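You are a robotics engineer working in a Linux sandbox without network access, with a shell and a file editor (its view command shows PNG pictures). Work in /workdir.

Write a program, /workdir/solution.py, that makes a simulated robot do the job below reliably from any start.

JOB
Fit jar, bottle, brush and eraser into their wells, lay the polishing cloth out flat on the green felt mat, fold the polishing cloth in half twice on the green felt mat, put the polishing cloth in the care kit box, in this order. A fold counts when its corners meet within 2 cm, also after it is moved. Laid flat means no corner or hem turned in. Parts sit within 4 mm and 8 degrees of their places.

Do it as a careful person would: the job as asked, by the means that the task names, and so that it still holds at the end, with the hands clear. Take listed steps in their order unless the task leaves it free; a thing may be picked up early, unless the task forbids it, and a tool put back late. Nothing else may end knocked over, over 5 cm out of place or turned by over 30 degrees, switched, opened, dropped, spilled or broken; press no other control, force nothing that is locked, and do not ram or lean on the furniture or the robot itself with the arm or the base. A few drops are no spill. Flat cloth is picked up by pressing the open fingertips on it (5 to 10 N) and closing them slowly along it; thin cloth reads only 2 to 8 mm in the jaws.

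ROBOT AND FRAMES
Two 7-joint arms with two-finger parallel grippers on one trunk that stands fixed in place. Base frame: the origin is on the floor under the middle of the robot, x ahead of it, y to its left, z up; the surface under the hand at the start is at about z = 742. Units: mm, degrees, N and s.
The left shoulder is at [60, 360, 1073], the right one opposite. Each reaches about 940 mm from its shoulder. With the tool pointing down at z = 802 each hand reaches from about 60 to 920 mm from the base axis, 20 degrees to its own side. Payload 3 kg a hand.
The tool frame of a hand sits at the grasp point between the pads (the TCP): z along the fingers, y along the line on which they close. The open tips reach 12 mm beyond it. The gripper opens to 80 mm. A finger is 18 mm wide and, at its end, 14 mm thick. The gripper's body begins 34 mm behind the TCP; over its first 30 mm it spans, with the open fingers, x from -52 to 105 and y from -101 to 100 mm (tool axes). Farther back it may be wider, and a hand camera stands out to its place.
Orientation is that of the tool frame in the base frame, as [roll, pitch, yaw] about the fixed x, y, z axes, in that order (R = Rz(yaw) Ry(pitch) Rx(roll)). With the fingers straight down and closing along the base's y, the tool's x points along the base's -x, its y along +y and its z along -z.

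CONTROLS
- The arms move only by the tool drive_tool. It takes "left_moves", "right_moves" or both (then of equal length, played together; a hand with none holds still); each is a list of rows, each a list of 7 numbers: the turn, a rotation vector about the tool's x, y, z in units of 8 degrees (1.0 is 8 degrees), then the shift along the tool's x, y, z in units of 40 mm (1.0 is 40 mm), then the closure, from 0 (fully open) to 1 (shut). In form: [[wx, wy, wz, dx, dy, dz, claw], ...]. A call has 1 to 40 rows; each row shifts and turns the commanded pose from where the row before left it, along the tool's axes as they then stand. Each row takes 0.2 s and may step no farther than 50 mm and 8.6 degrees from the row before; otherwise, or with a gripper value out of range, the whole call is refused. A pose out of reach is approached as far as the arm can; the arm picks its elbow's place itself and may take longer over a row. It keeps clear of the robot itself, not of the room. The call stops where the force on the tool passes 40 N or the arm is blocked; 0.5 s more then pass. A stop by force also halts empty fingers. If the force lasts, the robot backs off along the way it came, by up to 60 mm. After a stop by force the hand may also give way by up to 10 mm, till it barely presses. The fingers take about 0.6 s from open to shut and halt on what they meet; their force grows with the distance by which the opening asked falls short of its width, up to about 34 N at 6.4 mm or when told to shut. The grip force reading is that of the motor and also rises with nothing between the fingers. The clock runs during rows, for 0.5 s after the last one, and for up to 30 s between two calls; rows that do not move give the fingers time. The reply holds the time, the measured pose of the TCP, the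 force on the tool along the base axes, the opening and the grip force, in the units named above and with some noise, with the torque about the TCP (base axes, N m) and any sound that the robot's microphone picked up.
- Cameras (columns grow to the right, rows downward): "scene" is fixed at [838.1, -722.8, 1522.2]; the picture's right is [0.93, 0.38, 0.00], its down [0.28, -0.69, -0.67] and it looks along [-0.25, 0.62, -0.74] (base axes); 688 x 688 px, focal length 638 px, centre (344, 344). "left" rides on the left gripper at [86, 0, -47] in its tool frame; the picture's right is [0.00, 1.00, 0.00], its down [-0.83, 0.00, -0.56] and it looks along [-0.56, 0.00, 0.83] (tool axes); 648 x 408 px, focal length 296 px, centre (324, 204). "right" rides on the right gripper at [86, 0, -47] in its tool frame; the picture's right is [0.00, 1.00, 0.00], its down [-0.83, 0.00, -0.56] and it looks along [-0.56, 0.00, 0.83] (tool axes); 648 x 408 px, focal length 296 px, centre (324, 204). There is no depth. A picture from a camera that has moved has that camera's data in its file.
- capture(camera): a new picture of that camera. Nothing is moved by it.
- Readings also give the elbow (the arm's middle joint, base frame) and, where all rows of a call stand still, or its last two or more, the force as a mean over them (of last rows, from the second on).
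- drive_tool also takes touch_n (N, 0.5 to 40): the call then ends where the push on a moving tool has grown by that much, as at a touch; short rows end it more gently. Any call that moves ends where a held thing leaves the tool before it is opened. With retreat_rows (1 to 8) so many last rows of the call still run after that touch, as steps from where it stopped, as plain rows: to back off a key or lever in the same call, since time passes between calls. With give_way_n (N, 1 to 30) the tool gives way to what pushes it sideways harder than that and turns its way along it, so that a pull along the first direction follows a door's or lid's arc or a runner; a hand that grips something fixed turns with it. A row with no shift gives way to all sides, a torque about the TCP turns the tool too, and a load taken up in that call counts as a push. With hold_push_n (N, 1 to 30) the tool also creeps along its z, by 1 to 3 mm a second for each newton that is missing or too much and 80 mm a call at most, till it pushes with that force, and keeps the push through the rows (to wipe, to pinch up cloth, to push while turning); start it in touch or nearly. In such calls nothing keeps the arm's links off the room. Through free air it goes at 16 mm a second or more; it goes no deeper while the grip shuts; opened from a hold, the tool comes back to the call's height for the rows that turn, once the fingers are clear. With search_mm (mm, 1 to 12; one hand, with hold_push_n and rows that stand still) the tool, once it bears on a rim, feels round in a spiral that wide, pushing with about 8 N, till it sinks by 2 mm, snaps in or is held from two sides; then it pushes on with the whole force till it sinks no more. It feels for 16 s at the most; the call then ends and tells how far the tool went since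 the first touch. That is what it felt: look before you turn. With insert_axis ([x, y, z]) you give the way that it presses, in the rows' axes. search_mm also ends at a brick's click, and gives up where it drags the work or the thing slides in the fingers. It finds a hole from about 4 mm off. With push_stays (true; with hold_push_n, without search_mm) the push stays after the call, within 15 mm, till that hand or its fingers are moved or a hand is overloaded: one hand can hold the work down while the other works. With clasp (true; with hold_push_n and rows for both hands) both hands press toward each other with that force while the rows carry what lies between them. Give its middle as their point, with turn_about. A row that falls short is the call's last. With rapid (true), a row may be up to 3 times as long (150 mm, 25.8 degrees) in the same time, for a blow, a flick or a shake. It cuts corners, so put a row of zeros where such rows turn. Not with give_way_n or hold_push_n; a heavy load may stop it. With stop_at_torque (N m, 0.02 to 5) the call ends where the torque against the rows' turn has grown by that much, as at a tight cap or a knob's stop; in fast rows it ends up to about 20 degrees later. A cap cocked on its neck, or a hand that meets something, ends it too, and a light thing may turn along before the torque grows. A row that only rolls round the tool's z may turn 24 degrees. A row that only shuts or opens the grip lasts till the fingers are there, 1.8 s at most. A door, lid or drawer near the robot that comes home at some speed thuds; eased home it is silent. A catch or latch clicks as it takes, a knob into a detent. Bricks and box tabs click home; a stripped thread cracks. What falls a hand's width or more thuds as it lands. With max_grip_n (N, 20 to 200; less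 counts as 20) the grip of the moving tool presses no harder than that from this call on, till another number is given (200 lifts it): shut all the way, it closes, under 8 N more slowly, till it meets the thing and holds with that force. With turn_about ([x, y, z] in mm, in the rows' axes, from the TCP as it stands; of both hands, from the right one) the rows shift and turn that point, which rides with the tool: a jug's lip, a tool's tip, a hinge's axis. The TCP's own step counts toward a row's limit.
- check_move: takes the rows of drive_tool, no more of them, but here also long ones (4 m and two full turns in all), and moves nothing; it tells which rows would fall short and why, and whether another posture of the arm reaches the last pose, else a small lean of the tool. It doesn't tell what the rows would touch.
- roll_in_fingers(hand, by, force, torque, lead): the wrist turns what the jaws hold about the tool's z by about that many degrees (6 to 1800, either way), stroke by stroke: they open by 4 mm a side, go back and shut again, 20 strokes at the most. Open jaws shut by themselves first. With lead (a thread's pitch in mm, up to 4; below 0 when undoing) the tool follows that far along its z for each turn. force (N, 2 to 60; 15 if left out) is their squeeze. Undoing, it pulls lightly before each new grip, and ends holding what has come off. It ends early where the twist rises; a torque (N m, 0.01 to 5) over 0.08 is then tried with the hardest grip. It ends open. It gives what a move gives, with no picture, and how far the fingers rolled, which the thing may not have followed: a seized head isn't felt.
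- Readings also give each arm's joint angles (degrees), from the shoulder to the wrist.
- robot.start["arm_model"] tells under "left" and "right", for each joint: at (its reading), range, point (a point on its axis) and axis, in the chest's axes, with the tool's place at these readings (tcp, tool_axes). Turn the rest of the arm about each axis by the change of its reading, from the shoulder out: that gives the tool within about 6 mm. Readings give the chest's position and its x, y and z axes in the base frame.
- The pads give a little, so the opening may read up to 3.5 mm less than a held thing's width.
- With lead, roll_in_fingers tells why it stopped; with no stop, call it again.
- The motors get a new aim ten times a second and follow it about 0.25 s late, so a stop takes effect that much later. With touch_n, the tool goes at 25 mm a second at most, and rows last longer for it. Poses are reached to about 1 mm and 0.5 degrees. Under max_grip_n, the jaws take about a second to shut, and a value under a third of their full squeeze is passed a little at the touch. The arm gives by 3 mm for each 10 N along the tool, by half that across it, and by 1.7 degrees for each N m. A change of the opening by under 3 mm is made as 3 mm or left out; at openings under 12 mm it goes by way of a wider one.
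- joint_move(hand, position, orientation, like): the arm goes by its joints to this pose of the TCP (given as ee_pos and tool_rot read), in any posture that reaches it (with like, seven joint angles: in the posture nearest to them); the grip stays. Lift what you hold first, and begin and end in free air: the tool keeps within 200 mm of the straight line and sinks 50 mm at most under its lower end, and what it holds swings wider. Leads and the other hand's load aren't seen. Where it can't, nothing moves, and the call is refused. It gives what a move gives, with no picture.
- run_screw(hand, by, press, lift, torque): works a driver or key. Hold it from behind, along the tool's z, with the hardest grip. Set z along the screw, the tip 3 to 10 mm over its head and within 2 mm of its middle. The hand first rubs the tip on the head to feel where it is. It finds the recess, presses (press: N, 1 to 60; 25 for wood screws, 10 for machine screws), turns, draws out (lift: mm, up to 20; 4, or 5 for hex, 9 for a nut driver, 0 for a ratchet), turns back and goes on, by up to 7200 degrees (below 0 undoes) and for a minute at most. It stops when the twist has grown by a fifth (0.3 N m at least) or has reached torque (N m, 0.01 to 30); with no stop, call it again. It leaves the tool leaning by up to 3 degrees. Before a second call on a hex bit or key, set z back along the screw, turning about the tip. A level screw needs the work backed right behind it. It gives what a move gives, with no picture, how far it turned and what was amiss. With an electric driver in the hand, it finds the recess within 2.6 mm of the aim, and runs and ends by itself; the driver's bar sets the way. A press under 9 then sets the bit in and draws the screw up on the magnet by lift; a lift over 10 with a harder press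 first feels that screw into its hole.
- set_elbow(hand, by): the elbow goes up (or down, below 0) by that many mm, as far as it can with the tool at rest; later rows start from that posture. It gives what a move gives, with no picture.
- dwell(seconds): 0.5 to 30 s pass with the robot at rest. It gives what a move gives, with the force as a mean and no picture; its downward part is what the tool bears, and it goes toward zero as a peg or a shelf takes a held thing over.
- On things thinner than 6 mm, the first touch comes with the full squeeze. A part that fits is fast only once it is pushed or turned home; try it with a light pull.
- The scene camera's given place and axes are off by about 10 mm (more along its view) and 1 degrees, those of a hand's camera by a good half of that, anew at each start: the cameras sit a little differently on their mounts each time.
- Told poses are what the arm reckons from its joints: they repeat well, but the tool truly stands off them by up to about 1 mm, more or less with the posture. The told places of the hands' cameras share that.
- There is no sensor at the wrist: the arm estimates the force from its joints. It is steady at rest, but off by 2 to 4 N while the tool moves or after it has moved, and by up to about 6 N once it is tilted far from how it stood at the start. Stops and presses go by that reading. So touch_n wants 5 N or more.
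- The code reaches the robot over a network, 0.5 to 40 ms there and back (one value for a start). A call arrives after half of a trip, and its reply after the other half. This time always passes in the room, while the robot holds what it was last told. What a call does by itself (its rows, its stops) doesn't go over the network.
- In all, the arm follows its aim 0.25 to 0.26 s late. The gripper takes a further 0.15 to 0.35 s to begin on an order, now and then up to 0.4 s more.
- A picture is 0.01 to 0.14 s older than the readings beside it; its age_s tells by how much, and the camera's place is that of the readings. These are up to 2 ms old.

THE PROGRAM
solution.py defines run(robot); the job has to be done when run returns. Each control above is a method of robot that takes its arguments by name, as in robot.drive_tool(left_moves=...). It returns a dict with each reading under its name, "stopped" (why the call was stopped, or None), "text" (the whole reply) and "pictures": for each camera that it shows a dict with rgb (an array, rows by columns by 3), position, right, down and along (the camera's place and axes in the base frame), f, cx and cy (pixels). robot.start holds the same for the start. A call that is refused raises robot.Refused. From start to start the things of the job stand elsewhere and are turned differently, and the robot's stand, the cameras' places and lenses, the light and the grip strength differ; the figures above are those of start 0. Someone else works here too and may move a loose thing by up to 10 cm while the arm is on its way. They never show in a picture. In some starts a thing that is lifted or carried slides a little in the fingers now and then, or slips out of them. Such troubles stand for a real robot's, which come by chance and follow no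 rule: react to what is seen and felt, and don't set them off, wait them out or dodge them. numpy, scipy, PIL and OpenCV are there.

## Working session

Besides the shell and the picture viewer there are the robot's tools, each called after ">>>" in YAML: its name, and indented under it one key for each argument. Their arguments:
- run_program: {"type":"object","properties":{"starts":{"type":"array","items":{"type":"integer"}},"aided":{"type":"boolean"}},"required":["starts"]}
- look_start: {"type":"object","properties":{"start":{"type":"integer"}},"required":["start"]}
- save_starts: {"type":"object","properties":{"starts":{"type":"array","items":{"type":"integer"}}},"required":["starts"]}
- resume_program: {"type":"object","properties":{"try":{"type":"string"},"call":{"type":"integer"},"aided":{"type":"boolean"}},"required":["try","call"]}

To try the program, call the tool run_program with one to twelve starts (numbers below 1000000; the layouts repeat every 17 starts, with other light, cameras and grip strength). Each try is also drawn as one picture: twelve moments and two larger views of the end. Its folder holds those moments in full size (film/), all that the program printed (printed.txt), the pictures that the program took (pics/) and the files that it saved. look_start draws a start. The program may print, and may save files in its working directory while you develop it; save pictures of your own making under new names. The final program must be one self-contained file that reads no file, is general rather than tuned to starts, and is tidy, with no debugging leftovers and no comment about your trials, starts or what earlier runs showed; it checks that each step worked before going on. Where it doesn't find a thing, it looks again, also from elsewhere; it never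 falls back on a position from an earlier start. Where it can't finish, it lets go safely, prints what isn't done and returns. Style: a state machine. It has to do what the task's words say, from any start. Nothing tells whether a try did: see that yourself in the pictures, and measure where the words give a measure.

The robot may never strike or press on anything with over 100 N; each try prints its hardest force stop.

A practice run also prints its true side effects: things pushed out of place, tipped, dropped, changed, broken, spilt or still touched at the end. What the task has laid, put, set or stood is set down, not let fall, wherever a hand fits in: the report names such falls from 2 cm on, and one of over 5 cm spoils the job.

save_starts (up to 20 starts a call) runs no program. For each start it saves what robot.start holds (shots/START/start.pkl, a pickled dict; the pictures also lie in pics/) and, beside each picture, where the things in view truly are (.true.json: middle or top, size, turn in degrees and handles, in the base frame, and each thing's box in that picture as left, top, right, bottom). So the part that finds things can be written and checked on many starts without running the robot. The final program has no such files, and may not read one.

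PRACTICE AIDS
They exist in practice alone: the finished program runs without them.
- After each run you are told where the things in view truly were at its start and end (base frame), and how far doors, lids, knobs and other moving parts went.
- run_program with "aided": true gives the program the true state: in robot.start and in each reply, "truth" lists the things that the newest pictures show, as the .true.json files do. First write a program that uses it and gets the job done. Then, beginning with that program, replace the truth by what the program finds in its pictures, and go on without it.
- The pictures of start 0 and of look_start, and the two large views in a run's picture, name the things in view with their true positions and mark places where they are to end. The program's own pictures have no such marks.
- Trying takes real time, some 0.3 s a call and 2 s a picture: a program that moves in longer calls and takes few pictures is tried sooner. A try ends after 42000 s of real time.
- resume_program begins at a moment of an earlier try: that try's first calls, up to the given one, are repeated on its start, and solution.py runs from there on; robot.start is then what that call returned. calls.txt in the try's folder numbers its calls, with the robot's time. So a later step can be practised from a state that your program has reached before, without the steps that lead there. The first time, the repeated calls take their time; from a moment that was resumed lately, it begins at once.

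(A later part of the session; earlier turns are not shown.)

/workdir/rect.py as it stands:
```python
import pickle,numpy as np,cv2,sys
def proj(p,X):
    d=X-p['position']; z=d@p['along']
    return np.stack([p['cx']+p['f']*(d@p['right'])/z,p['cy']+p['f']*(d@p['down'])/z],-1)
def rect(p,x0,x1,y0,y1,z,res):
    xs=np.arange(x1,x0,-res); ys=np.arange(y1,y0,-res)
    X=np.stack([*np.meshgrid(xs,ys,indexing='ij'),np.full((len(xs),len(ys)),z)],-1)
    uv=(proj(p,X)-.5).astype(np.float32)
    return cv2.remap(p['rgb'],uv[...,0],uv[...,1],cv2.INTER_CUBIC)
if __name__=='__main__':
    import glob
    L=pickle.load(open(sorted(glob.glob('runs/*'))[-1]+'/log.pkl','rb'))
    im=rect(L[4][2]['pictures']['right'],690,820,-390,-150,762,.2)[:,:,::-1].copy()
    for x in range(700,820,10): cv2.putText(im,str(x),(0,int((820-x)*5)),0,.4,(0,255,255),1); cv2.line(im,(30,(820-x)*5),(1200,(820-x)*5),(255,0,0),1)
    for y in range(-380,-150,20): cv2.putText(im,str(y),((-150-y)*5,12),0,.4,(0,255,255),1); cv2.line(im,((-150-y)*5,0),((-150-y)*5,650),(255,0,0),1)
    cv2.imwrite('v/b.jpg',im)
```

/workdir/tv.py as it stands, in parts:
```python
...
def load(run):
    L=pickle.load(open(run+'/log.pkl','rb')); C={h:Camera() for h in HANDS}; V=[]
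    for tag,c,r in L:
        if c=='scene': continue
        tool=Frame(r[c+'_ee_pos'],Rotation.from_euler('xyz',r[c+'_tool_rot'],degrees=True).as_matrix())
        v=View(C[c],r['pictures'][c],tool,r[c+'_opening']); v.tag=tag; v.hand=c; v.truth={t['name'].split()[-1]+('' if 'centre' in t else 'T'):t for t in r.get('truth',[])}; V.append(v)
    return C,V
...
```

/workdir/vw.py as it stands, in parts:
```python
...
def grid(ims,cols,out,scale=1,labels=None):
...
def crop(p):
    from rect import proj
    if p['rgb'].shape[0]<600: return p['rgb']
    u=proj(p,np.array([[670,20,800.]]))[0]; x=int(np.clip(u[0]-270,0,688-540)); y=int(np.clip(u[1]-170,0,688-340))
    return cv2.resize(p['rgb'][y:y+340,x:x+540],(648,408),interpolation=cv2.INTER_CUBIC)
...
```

>>> run_program:
  starts: [0,3,8,9,13,14]
  aided: true

```text
start 0: the program ran to its end; ended at 154 s after 119 calls; force stops 0; side effects: none; picture: runs/054_start0/film.png
truly, at the start (base frame, mm): shoe cream jar middle [779.0, 176.0, 763.0], turned 117.0 degrees; sole wash bottle middle [700.0, -105.0, 788.0], turned -44.0 degrees; polish brush middle [730.0, 13.0, 760.0], turned -164.0 degrees; suede eraser middle [550.0, 39.0, 758.0], turned -73.0 degrees; polishing cloth middle [722.0, 338.0, 753.0], its own corners [[606.0, 411.0, 744.0], [550.0, 291.0, 743.0], [836.0, 298.0, 743.0], [887.0, 401.0, 749.0]], 40% lying open; green felt mat top [710.0, 35.0, 742.0], turned 90.0 degrees; care kit box top [616.0, -270.0, 746.0], turned -90.0 degrees; care kit box middle [655.0, -270.0, 755.0], turned -90.0 degrees
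truly, at the end (base frame, mm): shoe cream jar middle [758.0, -203.0, 771.0], turned 102.0 degrees; sole wash bottle middle [758.0, -262.0, 796.0], turned -43.0 degrees; polish brush middle [774.0, -327.0, 768.0], turned -90.0 degrees; suede eraser middle [736.0, -328.0, 766.0], turned -90.0 degrees; polishing cloth middle [722.0, 338.0, 753.0], its own corners [[606.0, 411.0, 744.0], [550.0, 291.0, 743.0], [836.0, 298.0, 743.0], [887.0, 401.0, 749.0]], 40% lying open; green felt mat top [710.0, 35.0, 742.0], turned 90.0 degrees; care kit box top [616.0, -270.0, 746.0], turned -90.0 degrees; number one cube middle [580.0, 590.0, 754.0], turned -96.0 degrees; harbour style block middle [642.0, 595.0, 754.0], turned -87.0 degrees; dune style block middle [580.0, 680.0, 754.0], turned -90.0 degrees; care kit box middle [655.0, -270.0, 755.0], turned -90.0 degrees; number zero cube middle [642.0, 680.0, 754.0], turned -82.0 degrees; meadow style block middle [704.0, 680.0, 754.0], turned -88.0 degrees
survey choose_part take_part carry_part stand_part choose_part take_part carry_part insert_part check_seat choose_part take_part carry_part insert_part check_seat choose_part take_part carry_part insert_part check_seat choose_part take_part carry_part insert_part check_seat choose_part study_cloth

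start 3: the program ran to its end; ended at 127 s after 99 calls; force stops 0; side effects: none; picture: runs/054_start3/film.png
truly, at the start (base frame, mm): shoe cream jar middle [721.0, 160.0, 763.0], turned -170.0 degrees; sole wash bottle middle [563.0, -6.0, 788.0], turned 32.0 degrees; polish brush middle [727.0, 20.0, 760.0], turned -111.0 degrees; suede eraser middle [626.0, 75.0, 758.0], turned 134.0 degrees; polishing cloth middle [723.0, 269.0, 753.0], its own corners [[615.0, 352.0, 744.0], [546.0, 240.0, 743.0], [833.0, 218.0, 743.0], [892.0, 317.0, 747.0]], 38% lying open; green felt mat top [710.0, 35.0, 742.0], turned 90.0 degrees; care kit box top [616.0, -270.0, 746.0], turned -90.0 degrees; care kit box middle [655.0, -270.0, 755.0], turned -90.0 degrees
truly, at the end (base frame, mm): shoe cream jar middle [758.0, -204.0, 771.0], turned -169.0 degrees; sole wash bottle middle [757.0, -263.0, 796.0], turned 32.0 degrees; polish brush middle [774.0, -328.0, 768.0], turned -90.0 degrees; suede eraser middle [736.0, -329.0, 766.0], turned 90.0 degrees; polishing cloth middle [723.0, 269.0, 753.0], its own corners [[615.0, 352.0, 744.0], [546.0, 240.0, 743.0], [833.0, 218.0, 743.0], [892.0, 317.0, 747.0]], 38% lying open; green felt mat top [710.0, 35.0, 742.0], turned 90.0 degrees; care kit box top [616.0, -270.0, 746.0], turned -90.0 degrees; number one cube middle [580.0, 590.0, 754.0], turned -96.0 degrees; harbour style block middle [642.0, 595.0, 754.0], turned -87.0 degrees; dune style block middle [580.0, 680.0, 754.0], turned -90.0 degrees; care kit box middle [655.0, -270.0, 755.0], turned -90.0 degrees
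survey choose_part take_part carry_part insert_part check_seat choose_part take_part carry_part insert_part check_seat choose_part take_part carry_part insert_part check_seat choose_part take_part carry_part insert_part check_seat choose_part study_cloth

start 8: the program ran to its end; ended at 118 s after 106 calls; force stops 0; side effects: none; picture: runs/054_start8/film.png
truly, at the start (base frame, mm): shoe cream jar middle [708.0, 9.0, 763.0], turned -91.0 degrees; sole wash bottle middle [650.0, 121.0, 788.0], turned -131.0 degrees; polish brush middle [580.0, 39.0, 760.0], turned 120.0 degrees; suede eraser middle [791.0, -45.0, 758.0], turned 76.0 degrees; polishing cloth middle [785.0, 337.0, 753.0], its own corners [[663.0, 399.0, 744.0], [617.0, 274.0, 743.0], [902.0, 307.0, 743.0], [945.0, 412.0, 750.0]], 39% lying open; green felt mat top [760.0, 35.0, 742.0], turned 90.0 degrees; care kit box top [666.0, -270.0, 746.0], turned -90.0 degrees; care kit box middle [705.0, -270.0, 755.0], turned -90.0 degrees; number one cube middle [630.0, 590.0, 754.0], turned -96.0 degrees; harbour style block middle [692.0, 595.0, 754.0], turned -87.0 degrees
truly, at the end (base frame, mm): shoe cream jar middle [806.0, -201.0, 777.0], turned -92.0 degrees; sole wash bottle middle [650.0, 121.0, 788.0], turned -131.0 degrees; polish brush middle [580.0, 39.0, 760.0], turned 120.0 degrees; suede eraser middle [791.0, -45.0, 758.0], turned 76.0 degrees; polishing cloth middle [785.0, 337.0, 753.0], its own corners [[663.0, 399.0, 744.0], [617.0, 274.0, 743.0], [902.0, 307.0, 743.0], [945.0, 412.0, 750.0]], 39% lying open; green felt mat top [760.0, 35.0, 742.0], turned 90.0 degrees; care kit box top [665.0, -271.0, 746.0], turned -90.0 degrees; number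 one cube middle [630.0, 590.0, 754.0], turned -96.0 degrees; harbour style block middle [692.0, 595.0, 754.0], turned -87.0 degrees; dune style block middle [630.0, 680.0, 754.0], turned -90.0 degrees; care kit box middle [704.0, -271.0, 755.0], turned -90.0 degrees
survey choose_part take_part carry_part insert_part Stopped: the jar does not go into its well

start 9: the program ran to its end; ended at 201 s after 170 calls; force stops 0; side effects: none; picture: runs/054_start9/film.png
truly, at the start (base frame, mm): shoe cream jar middle [517.0, 17.0, 763.0], turned 84.0 degrees; sole wash bottle middle [618.0, -121.0, 788.0], turned 137.0 degrees; polish brush middle [494.0, -106.0, 760.0], turned -112.0 degrees; suede eraser middle [749.0, -63.0, 758.0], turned -33.0 degrees; polishing cloth middle [725.0, 167.0, 753.0], its own corners [[631.0, 265.0, 744.0], [546.0, 163.0, 743.0], [826.0, 99.0, 743.0], [900.0, 189.0, 748.0]], 39% lying open; green felt mat top [710.0, -115.0, 742.0], turned 90.0 degrees; care kit box top [616.0, -420.0, 746.0], turned -90.0 degrees; care kit box middle [655.0, -420.0, 755.0], turned -90.0 degrees; number one cube middle [580.0, 440.0, 754.0], turned -96.0 degrees; harbour style block middle [642.0, 445.0, 754.0], turned -87.0 degrees; dune style block middle [580.0, 530.0, 754.0], turned -90.0 degrees; sale header middle [780.0, 460.0, 781.0], turned -90.0 degrees; number zero cube middle [642.0, 530.0, 754.0], turned -82.0 degrees; header rack middle [780.0, 460.0, 750.0], turned -90.0 degrees; meadow style block middle [704.0, 530.0, 754.0], turned -88.0 degrees
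truly, at the end (base frame, mm): shoe cream jar middle [755.0, -353.0, 771.0], turned 85.0 degrees; sole wash bottle middle [756.0, -410.0, 796.0], turned 132.0 degrees; polish brush middle [750.0, -463.0, 782.0], turned -94.0 degrees; suede eraser middle [749.0, -63.0, 758.0], turned -33.0 degrees; polishing cloth middle [725.0, 167.0, 753.0], its own corners [[631.0, 265.0, 744.0], [546.0, 163.0, 743.0], [826.0, 99.0, 743.0], [900.0, 189.0, 748.0]], 39% lying open; green felt mat top [710.0, -115.0, 742.0], turned 90.0 degrees; care kit box top [615.0, -420.0, 746.0], turned -90.0 degrees; number one cube middle [580.0, 440.0, 754.0], turned -96.0 degrees; dune style block middle [580.0, 530.0, 754.0], turned -90.0 degrees; harbour style block middle [642.0, 445.0, 754.0], turned -87.0 degrees; number zero cube middle [642.0, 530.0, 754.0], turned -82.0 degrees; care kit box middle [654.0, -420.0, 755.0], turned -90.0 degrees; meadow style block middle [704.0, 530.0, 754.0], turned -88.0 degrees; sale header middle [780.0, 460.0, 781.0], turned -90.0 degrees; header rack middle [780.0, 460.0, 750.0], turned -90.0 degrees
survey choose_part take_part carry_part insert_part check_seat choose_part take_part carry_part lose_part choose_part take_part carry_part insert_part check_seat choose_part take_part carry_part insert_part Stopped: the brush does not go into its well

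start 13: the program ran to its end; ended at 129 s after 109 calls; force stops 0; side effects: none; picture: runs/054_start13/film.png
truly, at the start (base frame, mm): shoe cream jar middle [706.0, 69.0, 763.0], turned 170.0 degrees; sole wash bottle middle [784.0, -78.0, 788.0], turned -11.0 degrees; polish brush middle [726.0, -147.0, 760.0], turned -179.0 degrees; suede eraser middle [636.0, 81.0, 758.0], turned 128.0 degrees; polishing cloth middle [753.0, 277.0, 753.0], its own corners [[628.0, 332.0, 744.0], [587.0, 206.0, 743.0], [872.0, 253.0, 743.0], [907.0, 364.0, 749.0]], 39% lying open; green felt mat top [760.0, -15.0, 742.0], turned 90.0 degrees; care kit box top [666.0, -320.0, 746.0], turned -90.0 degrees; care kit box middle [705.0, -320.0, 755.0], turned -90.0 degrees; number one cube middle [630.0, 540.0, 754.0], turned -96.0 degrees; harbour style block middle [692.0, 545.0, 754.0], turned -87.0 degrees
truly, at the end (base frame, mm): shoe cream jar middle [808.0, -253.0, 771.0], turned 171.0 degrees; sole wash bottle middle [809.0, -311.0, 796.0], turned -11.0 degrees; polish brush middle [824.0, -378.0, 768.0], turned -90.0 degrees; suede eraser middle [785.0, -378.0, 766.0], turned 90.0 degrees; polishing cloth middle [753.0, 277.0, 753.0], its own corners [[628.0, 332.0, 744.0], [587.0, 206.0, 743.0], [872.0, 253.0, 743.0], [907.0, 364.0, 749.0]], 39% lying open; green felt mat top [760.0, -15.0, 742.0], turned 90.0 degrees; care kit box top [667.0, -320.0, 746.0], turned -90.0 degrees; number one cube middle [630.0, 540.0, 754.0], turned -96.0 degrees; dune style block middle [630.0, 630.0, 754.0], turned -90.0 degrees; harbour style block middle [692.0, 545.0, 754.0], turned -87.0 degrees; care kit box middle [706.0, -320.0, 755.0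], turned -90.0 degrees
survey survey choose_part take_part carry_part insert_part check_seat choose_part take_part carry_part insert_part check_seat choose_part take_part carry_part insert_part check_seat choose_part take_part carry_part insert_part check_seat choose_part study_cloth

start 14: the program ran to its end; ended at 128 s after 105 calls; force stops 0; side effects: none; picture: runs/054_start14/film.png
truly, at the start (base frame, mm): shoe cream jar middle [715.0, -62.0, 763.0], turned 164.0 degrees; sole wash bottle middle [607.0, -32.0, 788.0], turned -163.0 degrees; polish brush middle [508.0, -128.0, 760.0], turned 117.0 degrees; suede eraser middle [784.0, -142.0, 758.0], turned -76.0 degrees; polishing cloth middle [694.0, 143.0, 753.0], its own corners [[587.0, 227.0, 744.0], [517.0, 114.0, 743.0], [805.0, 93.0, 743.0], [864.0, 192.0, 750.0]], 39% lying open; green felt mat top [710.0, -115.0, 742.0], turned 90.0 degrees; care kit box top [616.0, -420.0, 746.0], turned -90.0 degrees; care kit box middle [655.0, -420.0, 755.0], turned -90.0 degrees; number one cube middle [580.0, 440.0, 754.0], turned -96.0 degrees; harbour style block middle [642.0, 445.0, 754.0], turned -87.0 degrees; sale header middle [780.0, 460.0, 781.0], turned -90.0 degrees
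truly, at the end (base frame, mm): shoe cream jar middle [757.0, -353.0, 771.0], turned 164.0 degrees; sole wash bottle middle [758.0, -412.0, 796.0], turned -163.0 degrees; polish brush middle [774.0, -477.0, 768.0], turned 90.0 degrees; suede eraser middle [736.0, -478.0, 766.0], turned -90.0 degrees; polishing cloth middle [694.0, 143.0, 753.0], its own corners [[587.0, 227.0, 744.0], [517.0, 114.0, 743.0], [805.0, 93.0, 743.0], [864.0, 192.0, 750.0]], 39% lying open; green felt mat top [710.0, -115.0, 742.0], turned 90.0 degrees; care kit box top [616.0, -420.0, 746.0], turned -90.0 degrees; care kit box middle [655.0, -420.0, 755.0], turned -90.0 degrees; number one cube middle [580.0, 440.0, 754.0], turned -96.0 degrees; dune style block middle [580.0, 530.0, 754.0], turned -90.0 degrees; harbour style block middle [642.0, 445.0, 754.0], turned -87.0 degrees; number zero cube middle [642.0, 530.0, 754.0], turned -82.0 degrees; meadow style block middle [704.0, 530.0, 754.0], turned -88.0 degrees; sale header middle [780.0, 460.0, 781.0], turned -90.0 degrees; header rack middle [780.0, 460.0, 750.0], turned -90.0 degrees
survey choose_part take_part carry_part insert_part check_seat choose_part take_part carry_part insert_part check_seat choose_part take_part carry_part insert_part check_seat choose_part take_part carry_part insert_part check_seat choose_part study_cloth
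```

```bash
cd /workdir; cut -c1-260 runs/054_start8/trace.txt | sed -n '25,200p' | head -90
```

```text
#10 t=9.4 real 5 n=13   | l [718.4, 286.2, 959.1] [-179.6, -20.0, 89.9] F[0.8, -0.1, 1.1] o79.9 g0 | r [783.0, -272.8, 900.1] [179.9, -0.2, 179.8] F[1.8, 0.8, -1.2] o79.9 g0
#11 pic 4 left survey
     truth care kit box [666, -270, 746]
     truth care kit box [705, -270, 755]
     truth harbour style block [692, 595, 754]
     truth sale header [830, 610, 781]
     truth header rack [830, 610, 750]
#12 pic 5 right survey
     truth care kit box [666, -270, 746]
     truth care kit box [705, -270, 755]
#13 t=10.2 real 1 n=1   | l [718.4, 286.3, 959.1] [-179.6, -20.0, 90.0] F[0.7, 0.0, 1.1] o79.9 g0 | r [782.8, -272.7, 900.2] [179.9, -0.2, 179.8] F[1.7, 0.9, -1.1] o79.9 g0
#14 t=13.1 real 5 n=12   | l [753.0, 308.8, 930.1] [179.8, -19.7, 160.0] F[2.0, -0.1, 1.3] o79.9 g0 | r [803.9, -232.5, 890.7] [-179.7, -19.9, -99.9] F[2.3, 0.8, -1.3] o79.9 g0
#15 pic 6 left survey
     truth care kit box [666, -270, 746]
     truth care kit box [705, -270, 755]
#16 pic 7 right survey
     truth care kit box [666, -270, 746]
     truth care kit box [705, -270, 755]
#17 t=13.9 real 1 n=1   | l [753.0, 308.6, 930.3] [179.8, -19.7, 159.9] F[2.0, -0.1, 1.4] o79.9 g0 | r [803.9, -232.5, 890.6] [-179.6, -19.8, -100.0] F[2.3, 0.9, -1.3] o79.9 g0
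#18 t=16.7 real 4 n=11   | l [740.1, 346.6, 960.3] [179.8, -20.1, -129.8] F[2.8, 0.2, 0.6] o79.9 g0 | r [759.5, -256.8, 900.1] [179.9, -20.2, -25.0] F[0.8, -0.8, 0.2] o79.9 g0
#19 pic 8 left survey
     truth care kit box [666, -270, 746]
     truth care kit box [705, -270, 755]
     truth number one cube [630, 590, 754]
     truth meadow style block [754, 680, 754]
     truth dune style block [630, 680, 754]
#20 pic 9 right survey
     truth care kit box [666, -270, 746]
     truth care kit box [705, -270, 755]
   cpu 7.7
== choose_part jar (after call 20)
   cpu 0.0
== take_part jar (after call 20)
#21 t=23.9 real 10 n=1   | l [740.1, 346.8, 960.1] [179.8, -20.1, -129.9] F[2.7, 0.2, 0.5] o79.9 g0
#22 t=26.2 real 4 n=9   | l [429.7, 418.5, 998.8] [-179.6, 0.3, -179.9] F[2.7, 0.3, 1.7] o79.9 g0
#23 t=26.9 real 1 n=1   | r [760.0, -256.2, 899.5] [179.8, -20.1, -25.2] F[1.3, 0.2, 0.5] o79.9 g0
#24 t=30.7 real 5 n=16   | r [706.7, 8.2, 891.3] [179.5, 10.0, -135.2] F[-1.6, -1.1, -1.1] o72.1 g0
#25 pic 10 right take_part
     truth care kit box [666, -270, 746]
     truth care kit box [705, -270, 755]
     truth number zero cube [692, 680, 754]
#26 t=32.0 real 2 n=4   | r [706.8, 8.8, 813.1] [179.8, 10.1, -134.9] F[0.6, 0.1, -1.9] o72.1 g0
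#27 pic 11 right take_part
     truth care kit box [666, -270, 746]
     truth care kit box [705, -270, 755]
#28 t=32.9 real 1 n=1   | r [706.5, 8.6, 803.4] [179.8, 10.1, -135.0] F[0.1, -0.9, -1.3] o72.1 g0
#29 t=34.6 real 3 n=6 {'touch_n': 10}  | r [706.1, 8.3, 778.2] [179.8, 10.0, -135.0] F[0.9, 1.0, -1.3] o72.1 g0
#30 t=35.5 real 1 n=2   | r [707.3, 8.2, 778.2] [179.8, 10.1, -135.0] F[0.6, 1.3, -1.3] o72.1 g0
#31 t=37.2 real 3 n=1 {'max_grip_n': 30}  | r [707.3, 7.2, 778.3] [179.8, 10.1, -135.0] F[1.4, 1.0, -2.2] o49.4 g29
#32 pic 12 right take_part
     truth shoe cream jar [708, 8, 764]
     truth care kit box [666, -270, 746]
     truth care kit box [705, -270, 755]
   cpu 0.4
== carry_part jar (after call 32)
#33 t=40.9 real 10 n=15   | r [805.9, -204.4, 804.4] [179.8, 10.1, -135.0] F[1.5, -1.0, -3.5] o49.1 g28
   cpu 0.1
== insert_part jar (after call 33)
#34 pic 13 right insert_part
     truth shoe cream jar [807, -204, 786]
     truth care kit box [666, -270, 746]
     truth care kit box [705, -270, 755]
#35 t=41.8 real 3 n=2   | r [806.2, -204.6, 803.2] [179.8, 10.1, -135.0] F[1.7, -2.1, -3.2] o49.1 g28
#36 t=42.8 real 3 n=2   | r [806.2, -204.6, 803.3] [179.8, 10.1, -135.0] F[1.7, -2.1, -3.3] o49.1 g28
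#37 t=43.7 real 3 n=2   | r [806.1, -205.7, 802.9] [179.8, 10.1, -135.0] F[1.0, -1.9, -3.9] o49.1 g28
#38 t=44.6 real 3 n=2   | r [806.9, -204.7, 803.7] [179.8, 10.1, -135.0] F[0.8, -1.9, -3.3] o49.1 g28
#39 t=45.5 real 2 n=2   | r [806.4, -205.1, 803.4] [179.8, 10.1, -135.0] F[0.4, -0.8, -2.1] o49.1 g28
#40 t=46.8 real 3 n=4 {'touch_n': 6}  | r [806.5, -204.9, 795.3] [179.8, 10.1, -134.9] F[-0.4, -0.8, -0.2] o49.1 g28
#41 t=48.4 real 4 n=4 {'touch_n': 7} stopped in row 4 (right hand): the force on the tool changed by as much as was asked; the commanded pose now lies on the row's line, as far along as the tool got | r [807.5, -204.7, 790.2] [179.8, 10.1, -135.0] F[0.0, -0.6,
#42 t=49.3 real 3 n=2   | r [805.7, -205.8, 803.4] [-179.8, 9.7, -134.9] F[0.5, 0.1, -3.6] o49.1 g29
#43 t=50.2 real 3 n=2   | r [806.0, -204.1, 802.9] [-179.8, 9.8, -134.9] F[0.9, 0.5, -3.0] o49.1 g28
#44 t=51.2 real 2 n=2   | r [806.4, -204.5, 803.2] [-179.8, 9.8, -134.9] F[1.3, 0.1, -3.1] o49.1 g28
#45 t=52.5 real 3 n=4 {'touch_n': 6}  | r [806.6, -204.2, 795.3] [-179.8, 9.8, -134.9] F[0.4, -1.0, -2.6] o49.1 g29
#46 t=53.9 real 4 n=4 {'touch_n': 7} stopped in row 4 (right hand): the force on the tool changed by as much as was asked; the commanded pose now lies on the row's line, as far along as the tool got | r [807.2, -205.1, 790.2] [180.0, 10.0, -134.9] F[1.0, 1.1, 
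#47 t=54.9 real 3 n=2   | r [806.8, -204.2, 802.8] [180.0, 9.9, -134.9] F[1.9, 1.8, -1.5] o48.1 g24
#48 t=55.8 real 2 n=2   | r [807.7, -205.1, 803.1] [180.0, 9.9, -134.9] F[1.4, 0.6, -1.9] o48.1 g24
#49 t=57.0 real 3 n=4 {'touch_n': 6} stopped in row 4 (right hand): the force on the tool changed by as much as was asked; the commanded pose now lies on the row's line, as far along as the tool got | r [807.8, -205.1, 802.6] [180.0, 9.9, -134.9] F[1.7, 0.2, -
#50 t=57.9 real 2 n=2   | r [806.1, -203.9, 802.6] [-180.0, 10.0, -135.4] F[1.3, 1.1, -1.0] o48.1 g24
#51 t=58.9 real 2 n=2   | r [804.9, -204.1, 803.3] [-180.0, 10.0, -134.9] F[0.9, 0.7, 0.4] o48.1 g24
#52 t=59.8 real 2 n=2   | r [806.0, -203.9, 803.0] [-180.0, 10.0, -134.9] F[-0.2, 0.2, 0.6] o48.1 g25
#53 t=61.1 real 4 n=4 {'touch_n': 6} stopped in row 4 (right hand): the force on the tool changed by as much as was asked; the commanded pose now lies on the row's line, as far along as the tool got | r [806.5, -203.9, 802.5] [-180.0, 10.0, -134.9] F[0.1, 0.3,
#54 t=62.0 real 2 n=2   | r [805.9, -206.1, 803.4] [-180.0, 10.0, -134.9] F[-0.6, 1.0, -0.3] o48.1 g24
#55 t=62.9 real 2 n=2   | r [806.0, -206.1, 803.0] [-180.0, 10.0, -134.9] F[-0.5, 0.8, -0.4] o48.1 g24
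#56 t=63.9 real 2 n=2   | r [806.8, -206.2, 802.5] [-180.0, 10.0, -134.9] F[-0.8, 1.0, -0.6] o48.1 g24
#57 t=65.0 real 3 n=4 {'touch_n': 6} stopped in row 3 (right hand): the force on the tool changed by as much as was asked; the commanded pose now lies on the row's line, as far along as the tool got | r [806.9, -206.2, 802.5] [-180.0, 10.0, -134.9] F[-0.8, 0.9
#58 t=66.0 real 3 n=2   | r [806.8, -204.1, 803.1] [-180.0, 10.0, -135.4] F[-0.8, 0.1, -1.9] o48.1 g24
#59 t=66.9 real 2 n=2   | r [808.0, -204.2, 802.7] [180.0, 10.0, -135.0] F[-0.5, -0.2, -1.1] o48.1 g24
#60 t=67.8 real 2 n=2   | r [807.0, -204.3, 803.7] [-180.0, 10.0, -134.9] F[0.0, -0.2, -1.7] o48.1 g24
#61 t=69.1 real 3 n=4 {'touch_n': 6} stopped in row 4 (right hand): the force on the tool changed by as much as was asked; the commanded pose now lies on the row's line, as far along as the tool got | r [807.2, -204.3, 802.5] [-180.0, 10.0, -134.9] F[-0.5, -0.
#62 t=70.0 real 3 n=2   | r [805.5, -204.2, 802.5] [-180.0, 10.0, -135.0] F[0.1, 0.1, -2.3] o48.1 g24
```

```bash
cd /workdir && grep -n "== \|truth\|left the" runs/054_start9/trace.txt | cut -c1-220 | tail -60
```

```text
54:     truth care kit box [655, -420, 755]
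56:== choose_part jar (after call 20)
58:== take_part jar (after call 20)
64:     truth care kit box [616, -420, 746]
72:     truth shoe cream jar [517, 17, 764]
74:== carry_part jar (after call 32)
77:== insert_part jar (after call 33)
79:     truth shoe cream jar [757, -354, 789]
80:     truth care kit box [655, -420, 755]
87:== check_seat jar (after call 39)
89:     truth shoe cream jar [757, -354, 771]
90:     truth care kit box [616, -420, 746]
91:     truth care kit box [655, -420, 755]
93:== choose_part bottle (after call 40)
95:== take_part bottle (after call 40)
99:     truth care kit box [616, -420, 746]
100:     truth care kit box [655, -420, 755]
103:     truth care kit box [616, -420, 746]
104:     truth care kit box [655, -420, 755]
109:     truth sole wash bottle [617, -121, 788]
110:     truth care kit box [616, -420, 746]
111:     truth care kit box [655, -420, 755]
113:== carry_part bottle (after call 49)
114:#50 t=66.1 real 10 n=23  stopped in row 19 (right hand): the held thing left the tool; the commanded pose is now the measured one | r [721.7, -404.4, 832.9] [179.7, -0.1, -149.8] F[0.9, 1.0, -0.2] o11.5 g0
116:== lose_part bottle (after call 50)
120:     truth sole wash bottle [661, -393, 792]
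121:     truth care kit box [616, -420, 746]
122:     truth care kit box [655, -420, 755]
124:== choose_part bottle (after call 53)
126:== take_part bottle (after call 53)
130:     truth care kit box [616, -420, 746]
131:     truth care kit box [655, -420, 755]
134:     truth care kit box [616, -420, 746]
135:     truth care kit box [655, -420, 755]
140:     truth care kit box [616, -420, 746]
141:     truth care kit box [655, -420, 755]
143:== carry_part bottle (after call 62)
146:== insert_part bottle (after call 63)
148:     truth sole wash bottle [758, -412, 814]
149:     truth care kit box [616, -420, 746]
150:     truth care kit box [655, -420, 755]
162:== check_seat bottle (after call 74)
164:     truth sole wash bottle [758, -412, 796]
165:     truth care kit box [616, -420, 746]
166:     truth care kit box [655, -420, 755]
168:== choose_part brush (after call 75)
170:== take_part brush (after call 75)
174:     truth care kit box [616, -420, 746]
175:     truth care kit box [655, -420, 755]
178:     truth care kit box [616, -420, 746]
179:     truth care kit box [655, -420, 755]
184:     truth care kit box [616, -420, 746]
185:     truth care kit box [655, -420, 755]
187:== carry_part brush (after call 84)
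190:== insert_part brush (after call 85)
192:     truth shoe cream jar [758, -355, 771]
193:     truth sole wash bottle [759, -413, 796]
194:     truth polish brush [774, -468, 782]
195:     truth care kit box [618, -423, 746]
196:     truth care kit box [657, -422, 755]
```

```bash
cd /workdir && cat > pk.py <<'E'
import pickle,cv2,sys,glob,numpy as np
from vw import grid,crop
def read(d):
    d=sorted(glob.glob('/workdir/runs/'+('*' if d=='-' else d+'*')))[-1] if not d.startswith('/') else d
    L=[]; f=open(d+'/log.pks','rb')
    while True:
        try: t,c,r=pickle.load(f)
        except EOFError: return L
        r['pictures'][c]['rgb']=cv2.imdecode(r['pictures'][c]['rgb'],-1); L.append((t,c,r))
if __name__=='__main__':
    L=read(sys.argv[1]); cols=int(sys.argv[2]); sc=float(sys.argv[3]); sel=sys.argv[4:]
    idx=[]
    for s in sel:
        if ':' in s: idx+=list(range(len(L)))[slice(*[int(x) if x else None for x in s.split(':')])]
        elif s.lstrip('-').isdigit(): idx.append(int(s)%len(L))
        else: idx+=[i for i,l in enumerate(L) if s in l[:2]]
    idx=idx or range(len(L))
    grid([crop(L[i][2]['pictures'][L[i][1]])[:,:,::-1] for i in idx],cols,'v/a.jpg',sc,[f'{i} {L[i][0]}' for i in idx])
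E
sed -n '170,215p' runs/054_start9/trace.txt | cut -c1-250; python3 pk.py 054_start9 3 1 -6:; python3 - <<'E'
from pk import *
L=read('054_start9')
for t in L[-1][2]['truth']: print(t)
E
```

```text
== take_part brush (after call 75)
#76 t=91.8 real 1 n=1   | r [756.2, -412.1, 890.7] [179.9, 0.2, -179.8] F[1.4, 1.2, -1.2] o40.0 g0
#77 t=94.4 real 4 n=10   | r [489.7, -116.9, 890.5] [179.9, 0.1, -111.5] F[0.0, 0.2, -0.2] o50.0 g0
#78 pic 24 right take_part
     truth care kit box [616, -420, 746]
     truth care kit box [655, -420, 755]
#79 t=95.8 real 3 n=4   | r [489.7, -116.9, 810.7] [179.8, 0.1, -111.6] F[0.5, -0.9, 0.4] o50.0 g0
#80 pic 25 right take_part
     truth care kit box [616, -420, 746]
     truth care kit box [655, -420, 755]
#81 t=96.6 real 2 n=1   | r [489.0, -117.0, 800.6] [179.8, 0.2, -111.6] F[0.3, -0.2, 2.6] o50.0 g0
#82 t=98.4 real 4 n=6 {'touch_n': 10}  | r [489.0, -116.6, 775.9] [179.8, 0.1, -111.2] F[0.7, -0.5, -0.1] o50.0 g0
#83 t=100.1 real 3 n=1 {'max_grip_n': 30}  | r [489.1, -116.6, 775.8] [179.8, 0.1, -111.2] F[0.6, -0.5, 0.0] o27.4 g28
#84 pic 26 right take_part
     truth care kit box [616, -420, 746]
     truth care kit box [655, -420, 755]
   cpu 0.2
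== carry_part brush (after call 84)
#85 t=107.9 real 19 n=35   | r [774.1, -488.7, 802.7] [-179.8, 0.0, -89.7] F[0.3, 0.0, 4.7] o27.0 g27
   cpu 0.1
== insert_part brush (after call 85)
#86 pic 27 right insert_part
     truth shoe cream jar [758, -355, 771]
     truth sole wash bottle [759, -413, 796]
     truth polish brush [774, -468, 782]
     truth care kit box [618, -423, 746]
     truth care kit box [657, -422, 755]
#87 t=108.9 real 3 n=2   | r [774.2, -488.7, 802.7] [-179.8, 0.0, -89.7] F[-0.2, -0.6, 4.9] o27.0 g27
#88 t=109.8 real 3 n=2   | r [773.4, -488.5, 802.9] [-179.8, -0.2, -90.1] F[3.4, 0.5, 5.9] o27.0 g28
#89 t=110.8 real 3 n=2   | r [773.2, -488.5, 802.9] [-179.7, -0.1, -89.9] F[5.0, 0.5, 8.5] o27.0 g28
#90 t=111.7 real 3 n=2   | r [773.4, -488.8, 802.7] [-179.7, 0.0, -89.9] F[5.3, 1.4, 8.5] o27.0 g27
#91 t=112.7 real 3 n=2   | r [773.3, -488.9, 802.7] [-179.6, 0.0, -89.9] F[6.8, 2.1, 9.8] o27.0 g28
#92 t=113.6 real 3 n=2   | r [772.8, -489.3, 802.4] [-179.9, 0.2, -90.1] F[6.7, 3.0, 10.3] o27.0 g28
#93 t=114.9 real 6 n=4 {'touch_n': 6} stopped in row 4 (right hand): the force on the tool changed by as much as was asked; the commanded pose now lies on the row's line, as far along as the tool got | r [772.1, -490.5, 797.9] [179.9, 0.3, -90.1] F[-
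#94 t=115.8 real 3 n=2   | r [773.0, -489.0, 801.2] [179.9, 0.3, -90.2] F[0.1, -1.1, -0.5] o27.0 g28
#95 t=116.8 real 4 n=2   | r [772.9, -489.3, 800.8] [-180.0, 0.0, -89.8] F[0.3, -0.6, -1.1] o27.0 g28
#96 t=118.2 real 5 n=4 {'touch_n': 6}  | r [772.8, -489.6, 794.8] [179.9, 0.2, -89.7] F[-0.5, -1.6, 4.4] o27.0 g28
#97 t=119.5 real 7 n=4 {'touch_n': 7} stopped in row 4 (right hand): the force on the tool changed by as much as was asked; the commanded pose now lies on the row's line, as far along as the tool got | r [773.2, -490.4, 792.8] [179.9, 0.2, -89.7] F[-
#98 t=120.4 real 5 n=2   | r [772.7, -488.3, 800.3] [-180.0, -0.4, -90.3] F[0.7, 0.2, -1.4] o27.0 g28
#99 t=121.4 real 3 n=2   | r [773.5, -488.6, 801.0] [179.9, -0.3, -90.2] F[0.3, 0.2, -0.9] o27.0 g28
#100 t=122.3 real 3 n=2   | r [773.8, -488.8, 801.0] [-179.7, -0.2, -89.7] F[-1.5, 0.5, -0.3] o27.0 g28
#101 t=123.7 real 4 n=4 {'touch_n': 6}  | r [773.7, -488.7, 793.5] [-179.6, -0.2, -89.7] F[0.0, -0.2, 1.9] o27.0 g28
#102 t=124.8 real 3 n=4 {'touch_n': 7} stopped in row 3 (right hand): the force on the tool changed by as much as was asked; the commanded pose now lies on the row's line, as far along as the tool got | r [773.7, -488.8, 793.0] [-179.8, 0.1, -89.7] F
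#103 t=125.8 real 4 n=2   | r [772.7, -488.7, 800.5] [179.8, -0.1, -90.1] F[0.3, -0.7, 0.1] o27.0 g28
#104 t=126.7 real 3 n=2   | r [771.7, -488.5, 801.1] [179.9, -0.2, -90.1] F[1.3, -1.3, -0.5] o27.0 g27
#105 t=128.1 real 5 n=4 {'touch_n': 6}  | r [771.3, -488.8, 793.1] [179.8, -0.1, -90.1] F[0.3, 1.0, 2.0] o27.0 g28
{'name': 'shoe cream jar', 'centre': [758.0, -355.0, 771.0], 'size': [50.0, 50.0, 43.0], 'yaw': 85.0, 'tilt': 0, 'foot_top_z': [750.0, 793.0]}
{'name': 'sole wash bottle', 'centre': [759.0, -413.0, 796.0], 'size': [34.0, 34.0, 92.0], 'yaw': 135.0, 'tilt': 0, 'foot_top_z': [750.0, 842.0]}
{'name': 'polish brush', 'centre': [774.0, -468.0, 782.0], 'size': [72.0, 28.0, 36.0], 'yaw': -90.0, 'tilt': 2, 'foot_top_z': [763.0, 801.0]}
{'name': 'suede eraser', 'centre': [749.0, -63.0, 758.0], 'size': [50.0, 18.0, 32.0], 'yaw': -33.0, 'tilt': 0, 'foot_top_z': [742.0, 774.0]}
{'name': 'polishing cloth', 'centre': [725.0, 167.0, 753.0], 'corners': [[553.0, 129.0, 752.0], [851.0, 102.0, 762.0], [900.0, 189.0, 748.0], [631.0, 265.0, 744.0]], 'top_z': 774.0, 'own_corners': [[631.0, 265.0, 744.0], [546.0, 163.0, 743.0], [826.0, 99.0, 743.0], [900.0, 189.0, 748.0]], 'lies_open': 0.39}
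{'name': 'green felt mat', 'top': [710.0, -115.0, 742.0], 'size': [896.0, 416.0], 'yaw': 90.0}
{'name': 'care kit box', 'top': [618.0, -423.0, 746.0], 'size': [198.0, 200.0], 'yaw': -89.0}
{'name': 'care kit box', 'centre': [657.0, -422.0, 755.0], 'size': [206.0, 286.0, 26.0], 'yaw': -89.0, 'tilt': 0, 'foot_top_z': [742.0, 768.0]}
{'name': 'number one cube', 'centre': [580.0, 440.0, 754.0], 'size': [26.0, 26.0, 28.0], 'yaw': -96.0, 'tilt': 0, 'foot_top_z': [740.0, 768.0]}
{'name': 'dune style block', 'centre': [580.0, 530.0, 754.0], 'size': [56.0, 26.0, 28.0], 'yaw': -90.0, 'tilt': 0, 'foot_top_z': [740.0, 768.0]}
{'name': 'harbour style block', 'centre': [642.0, 445.0, 754.0], 'size': [56.0, 26.0, 28.0], 'yaw': -87.0, 'tilt': 0, 'foot_top_z': [740.0, 768.0]}
{'name': 'number zero cube', 'centre': [642.0, 530.0, 754.0], 'size': [26.0, 26.0, 28.0], 'yaw': -82.0, 'tilt': 0, 'foot_top_z': [740.0, 768.0]}
{'name': 'meadow style block', 'centre': [704.0, 530.0, 754.0], 'size': [56.0, 26.0, 28.0], 'yaw': -88.0, 'tilt': 0, 'foot_top_z': [740.0, 768.0]}
{'name': 'sale header', 'centre': [780.0, 460.0, 781.0], 'size': [200.0, 6.0, 70.0], 'yaw': -90.0, 'tilt': 0, 'foot_top_z': [746.0, 816.0]}
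{'name': 'header rack', 'centre': [780.0, 460.0, 750.0], 'size': [120.0, 50.0, 20.0], 'yaw': -90.0, 'tilt': 0, 'foot_top_z': [740.0, 760.0]}
```

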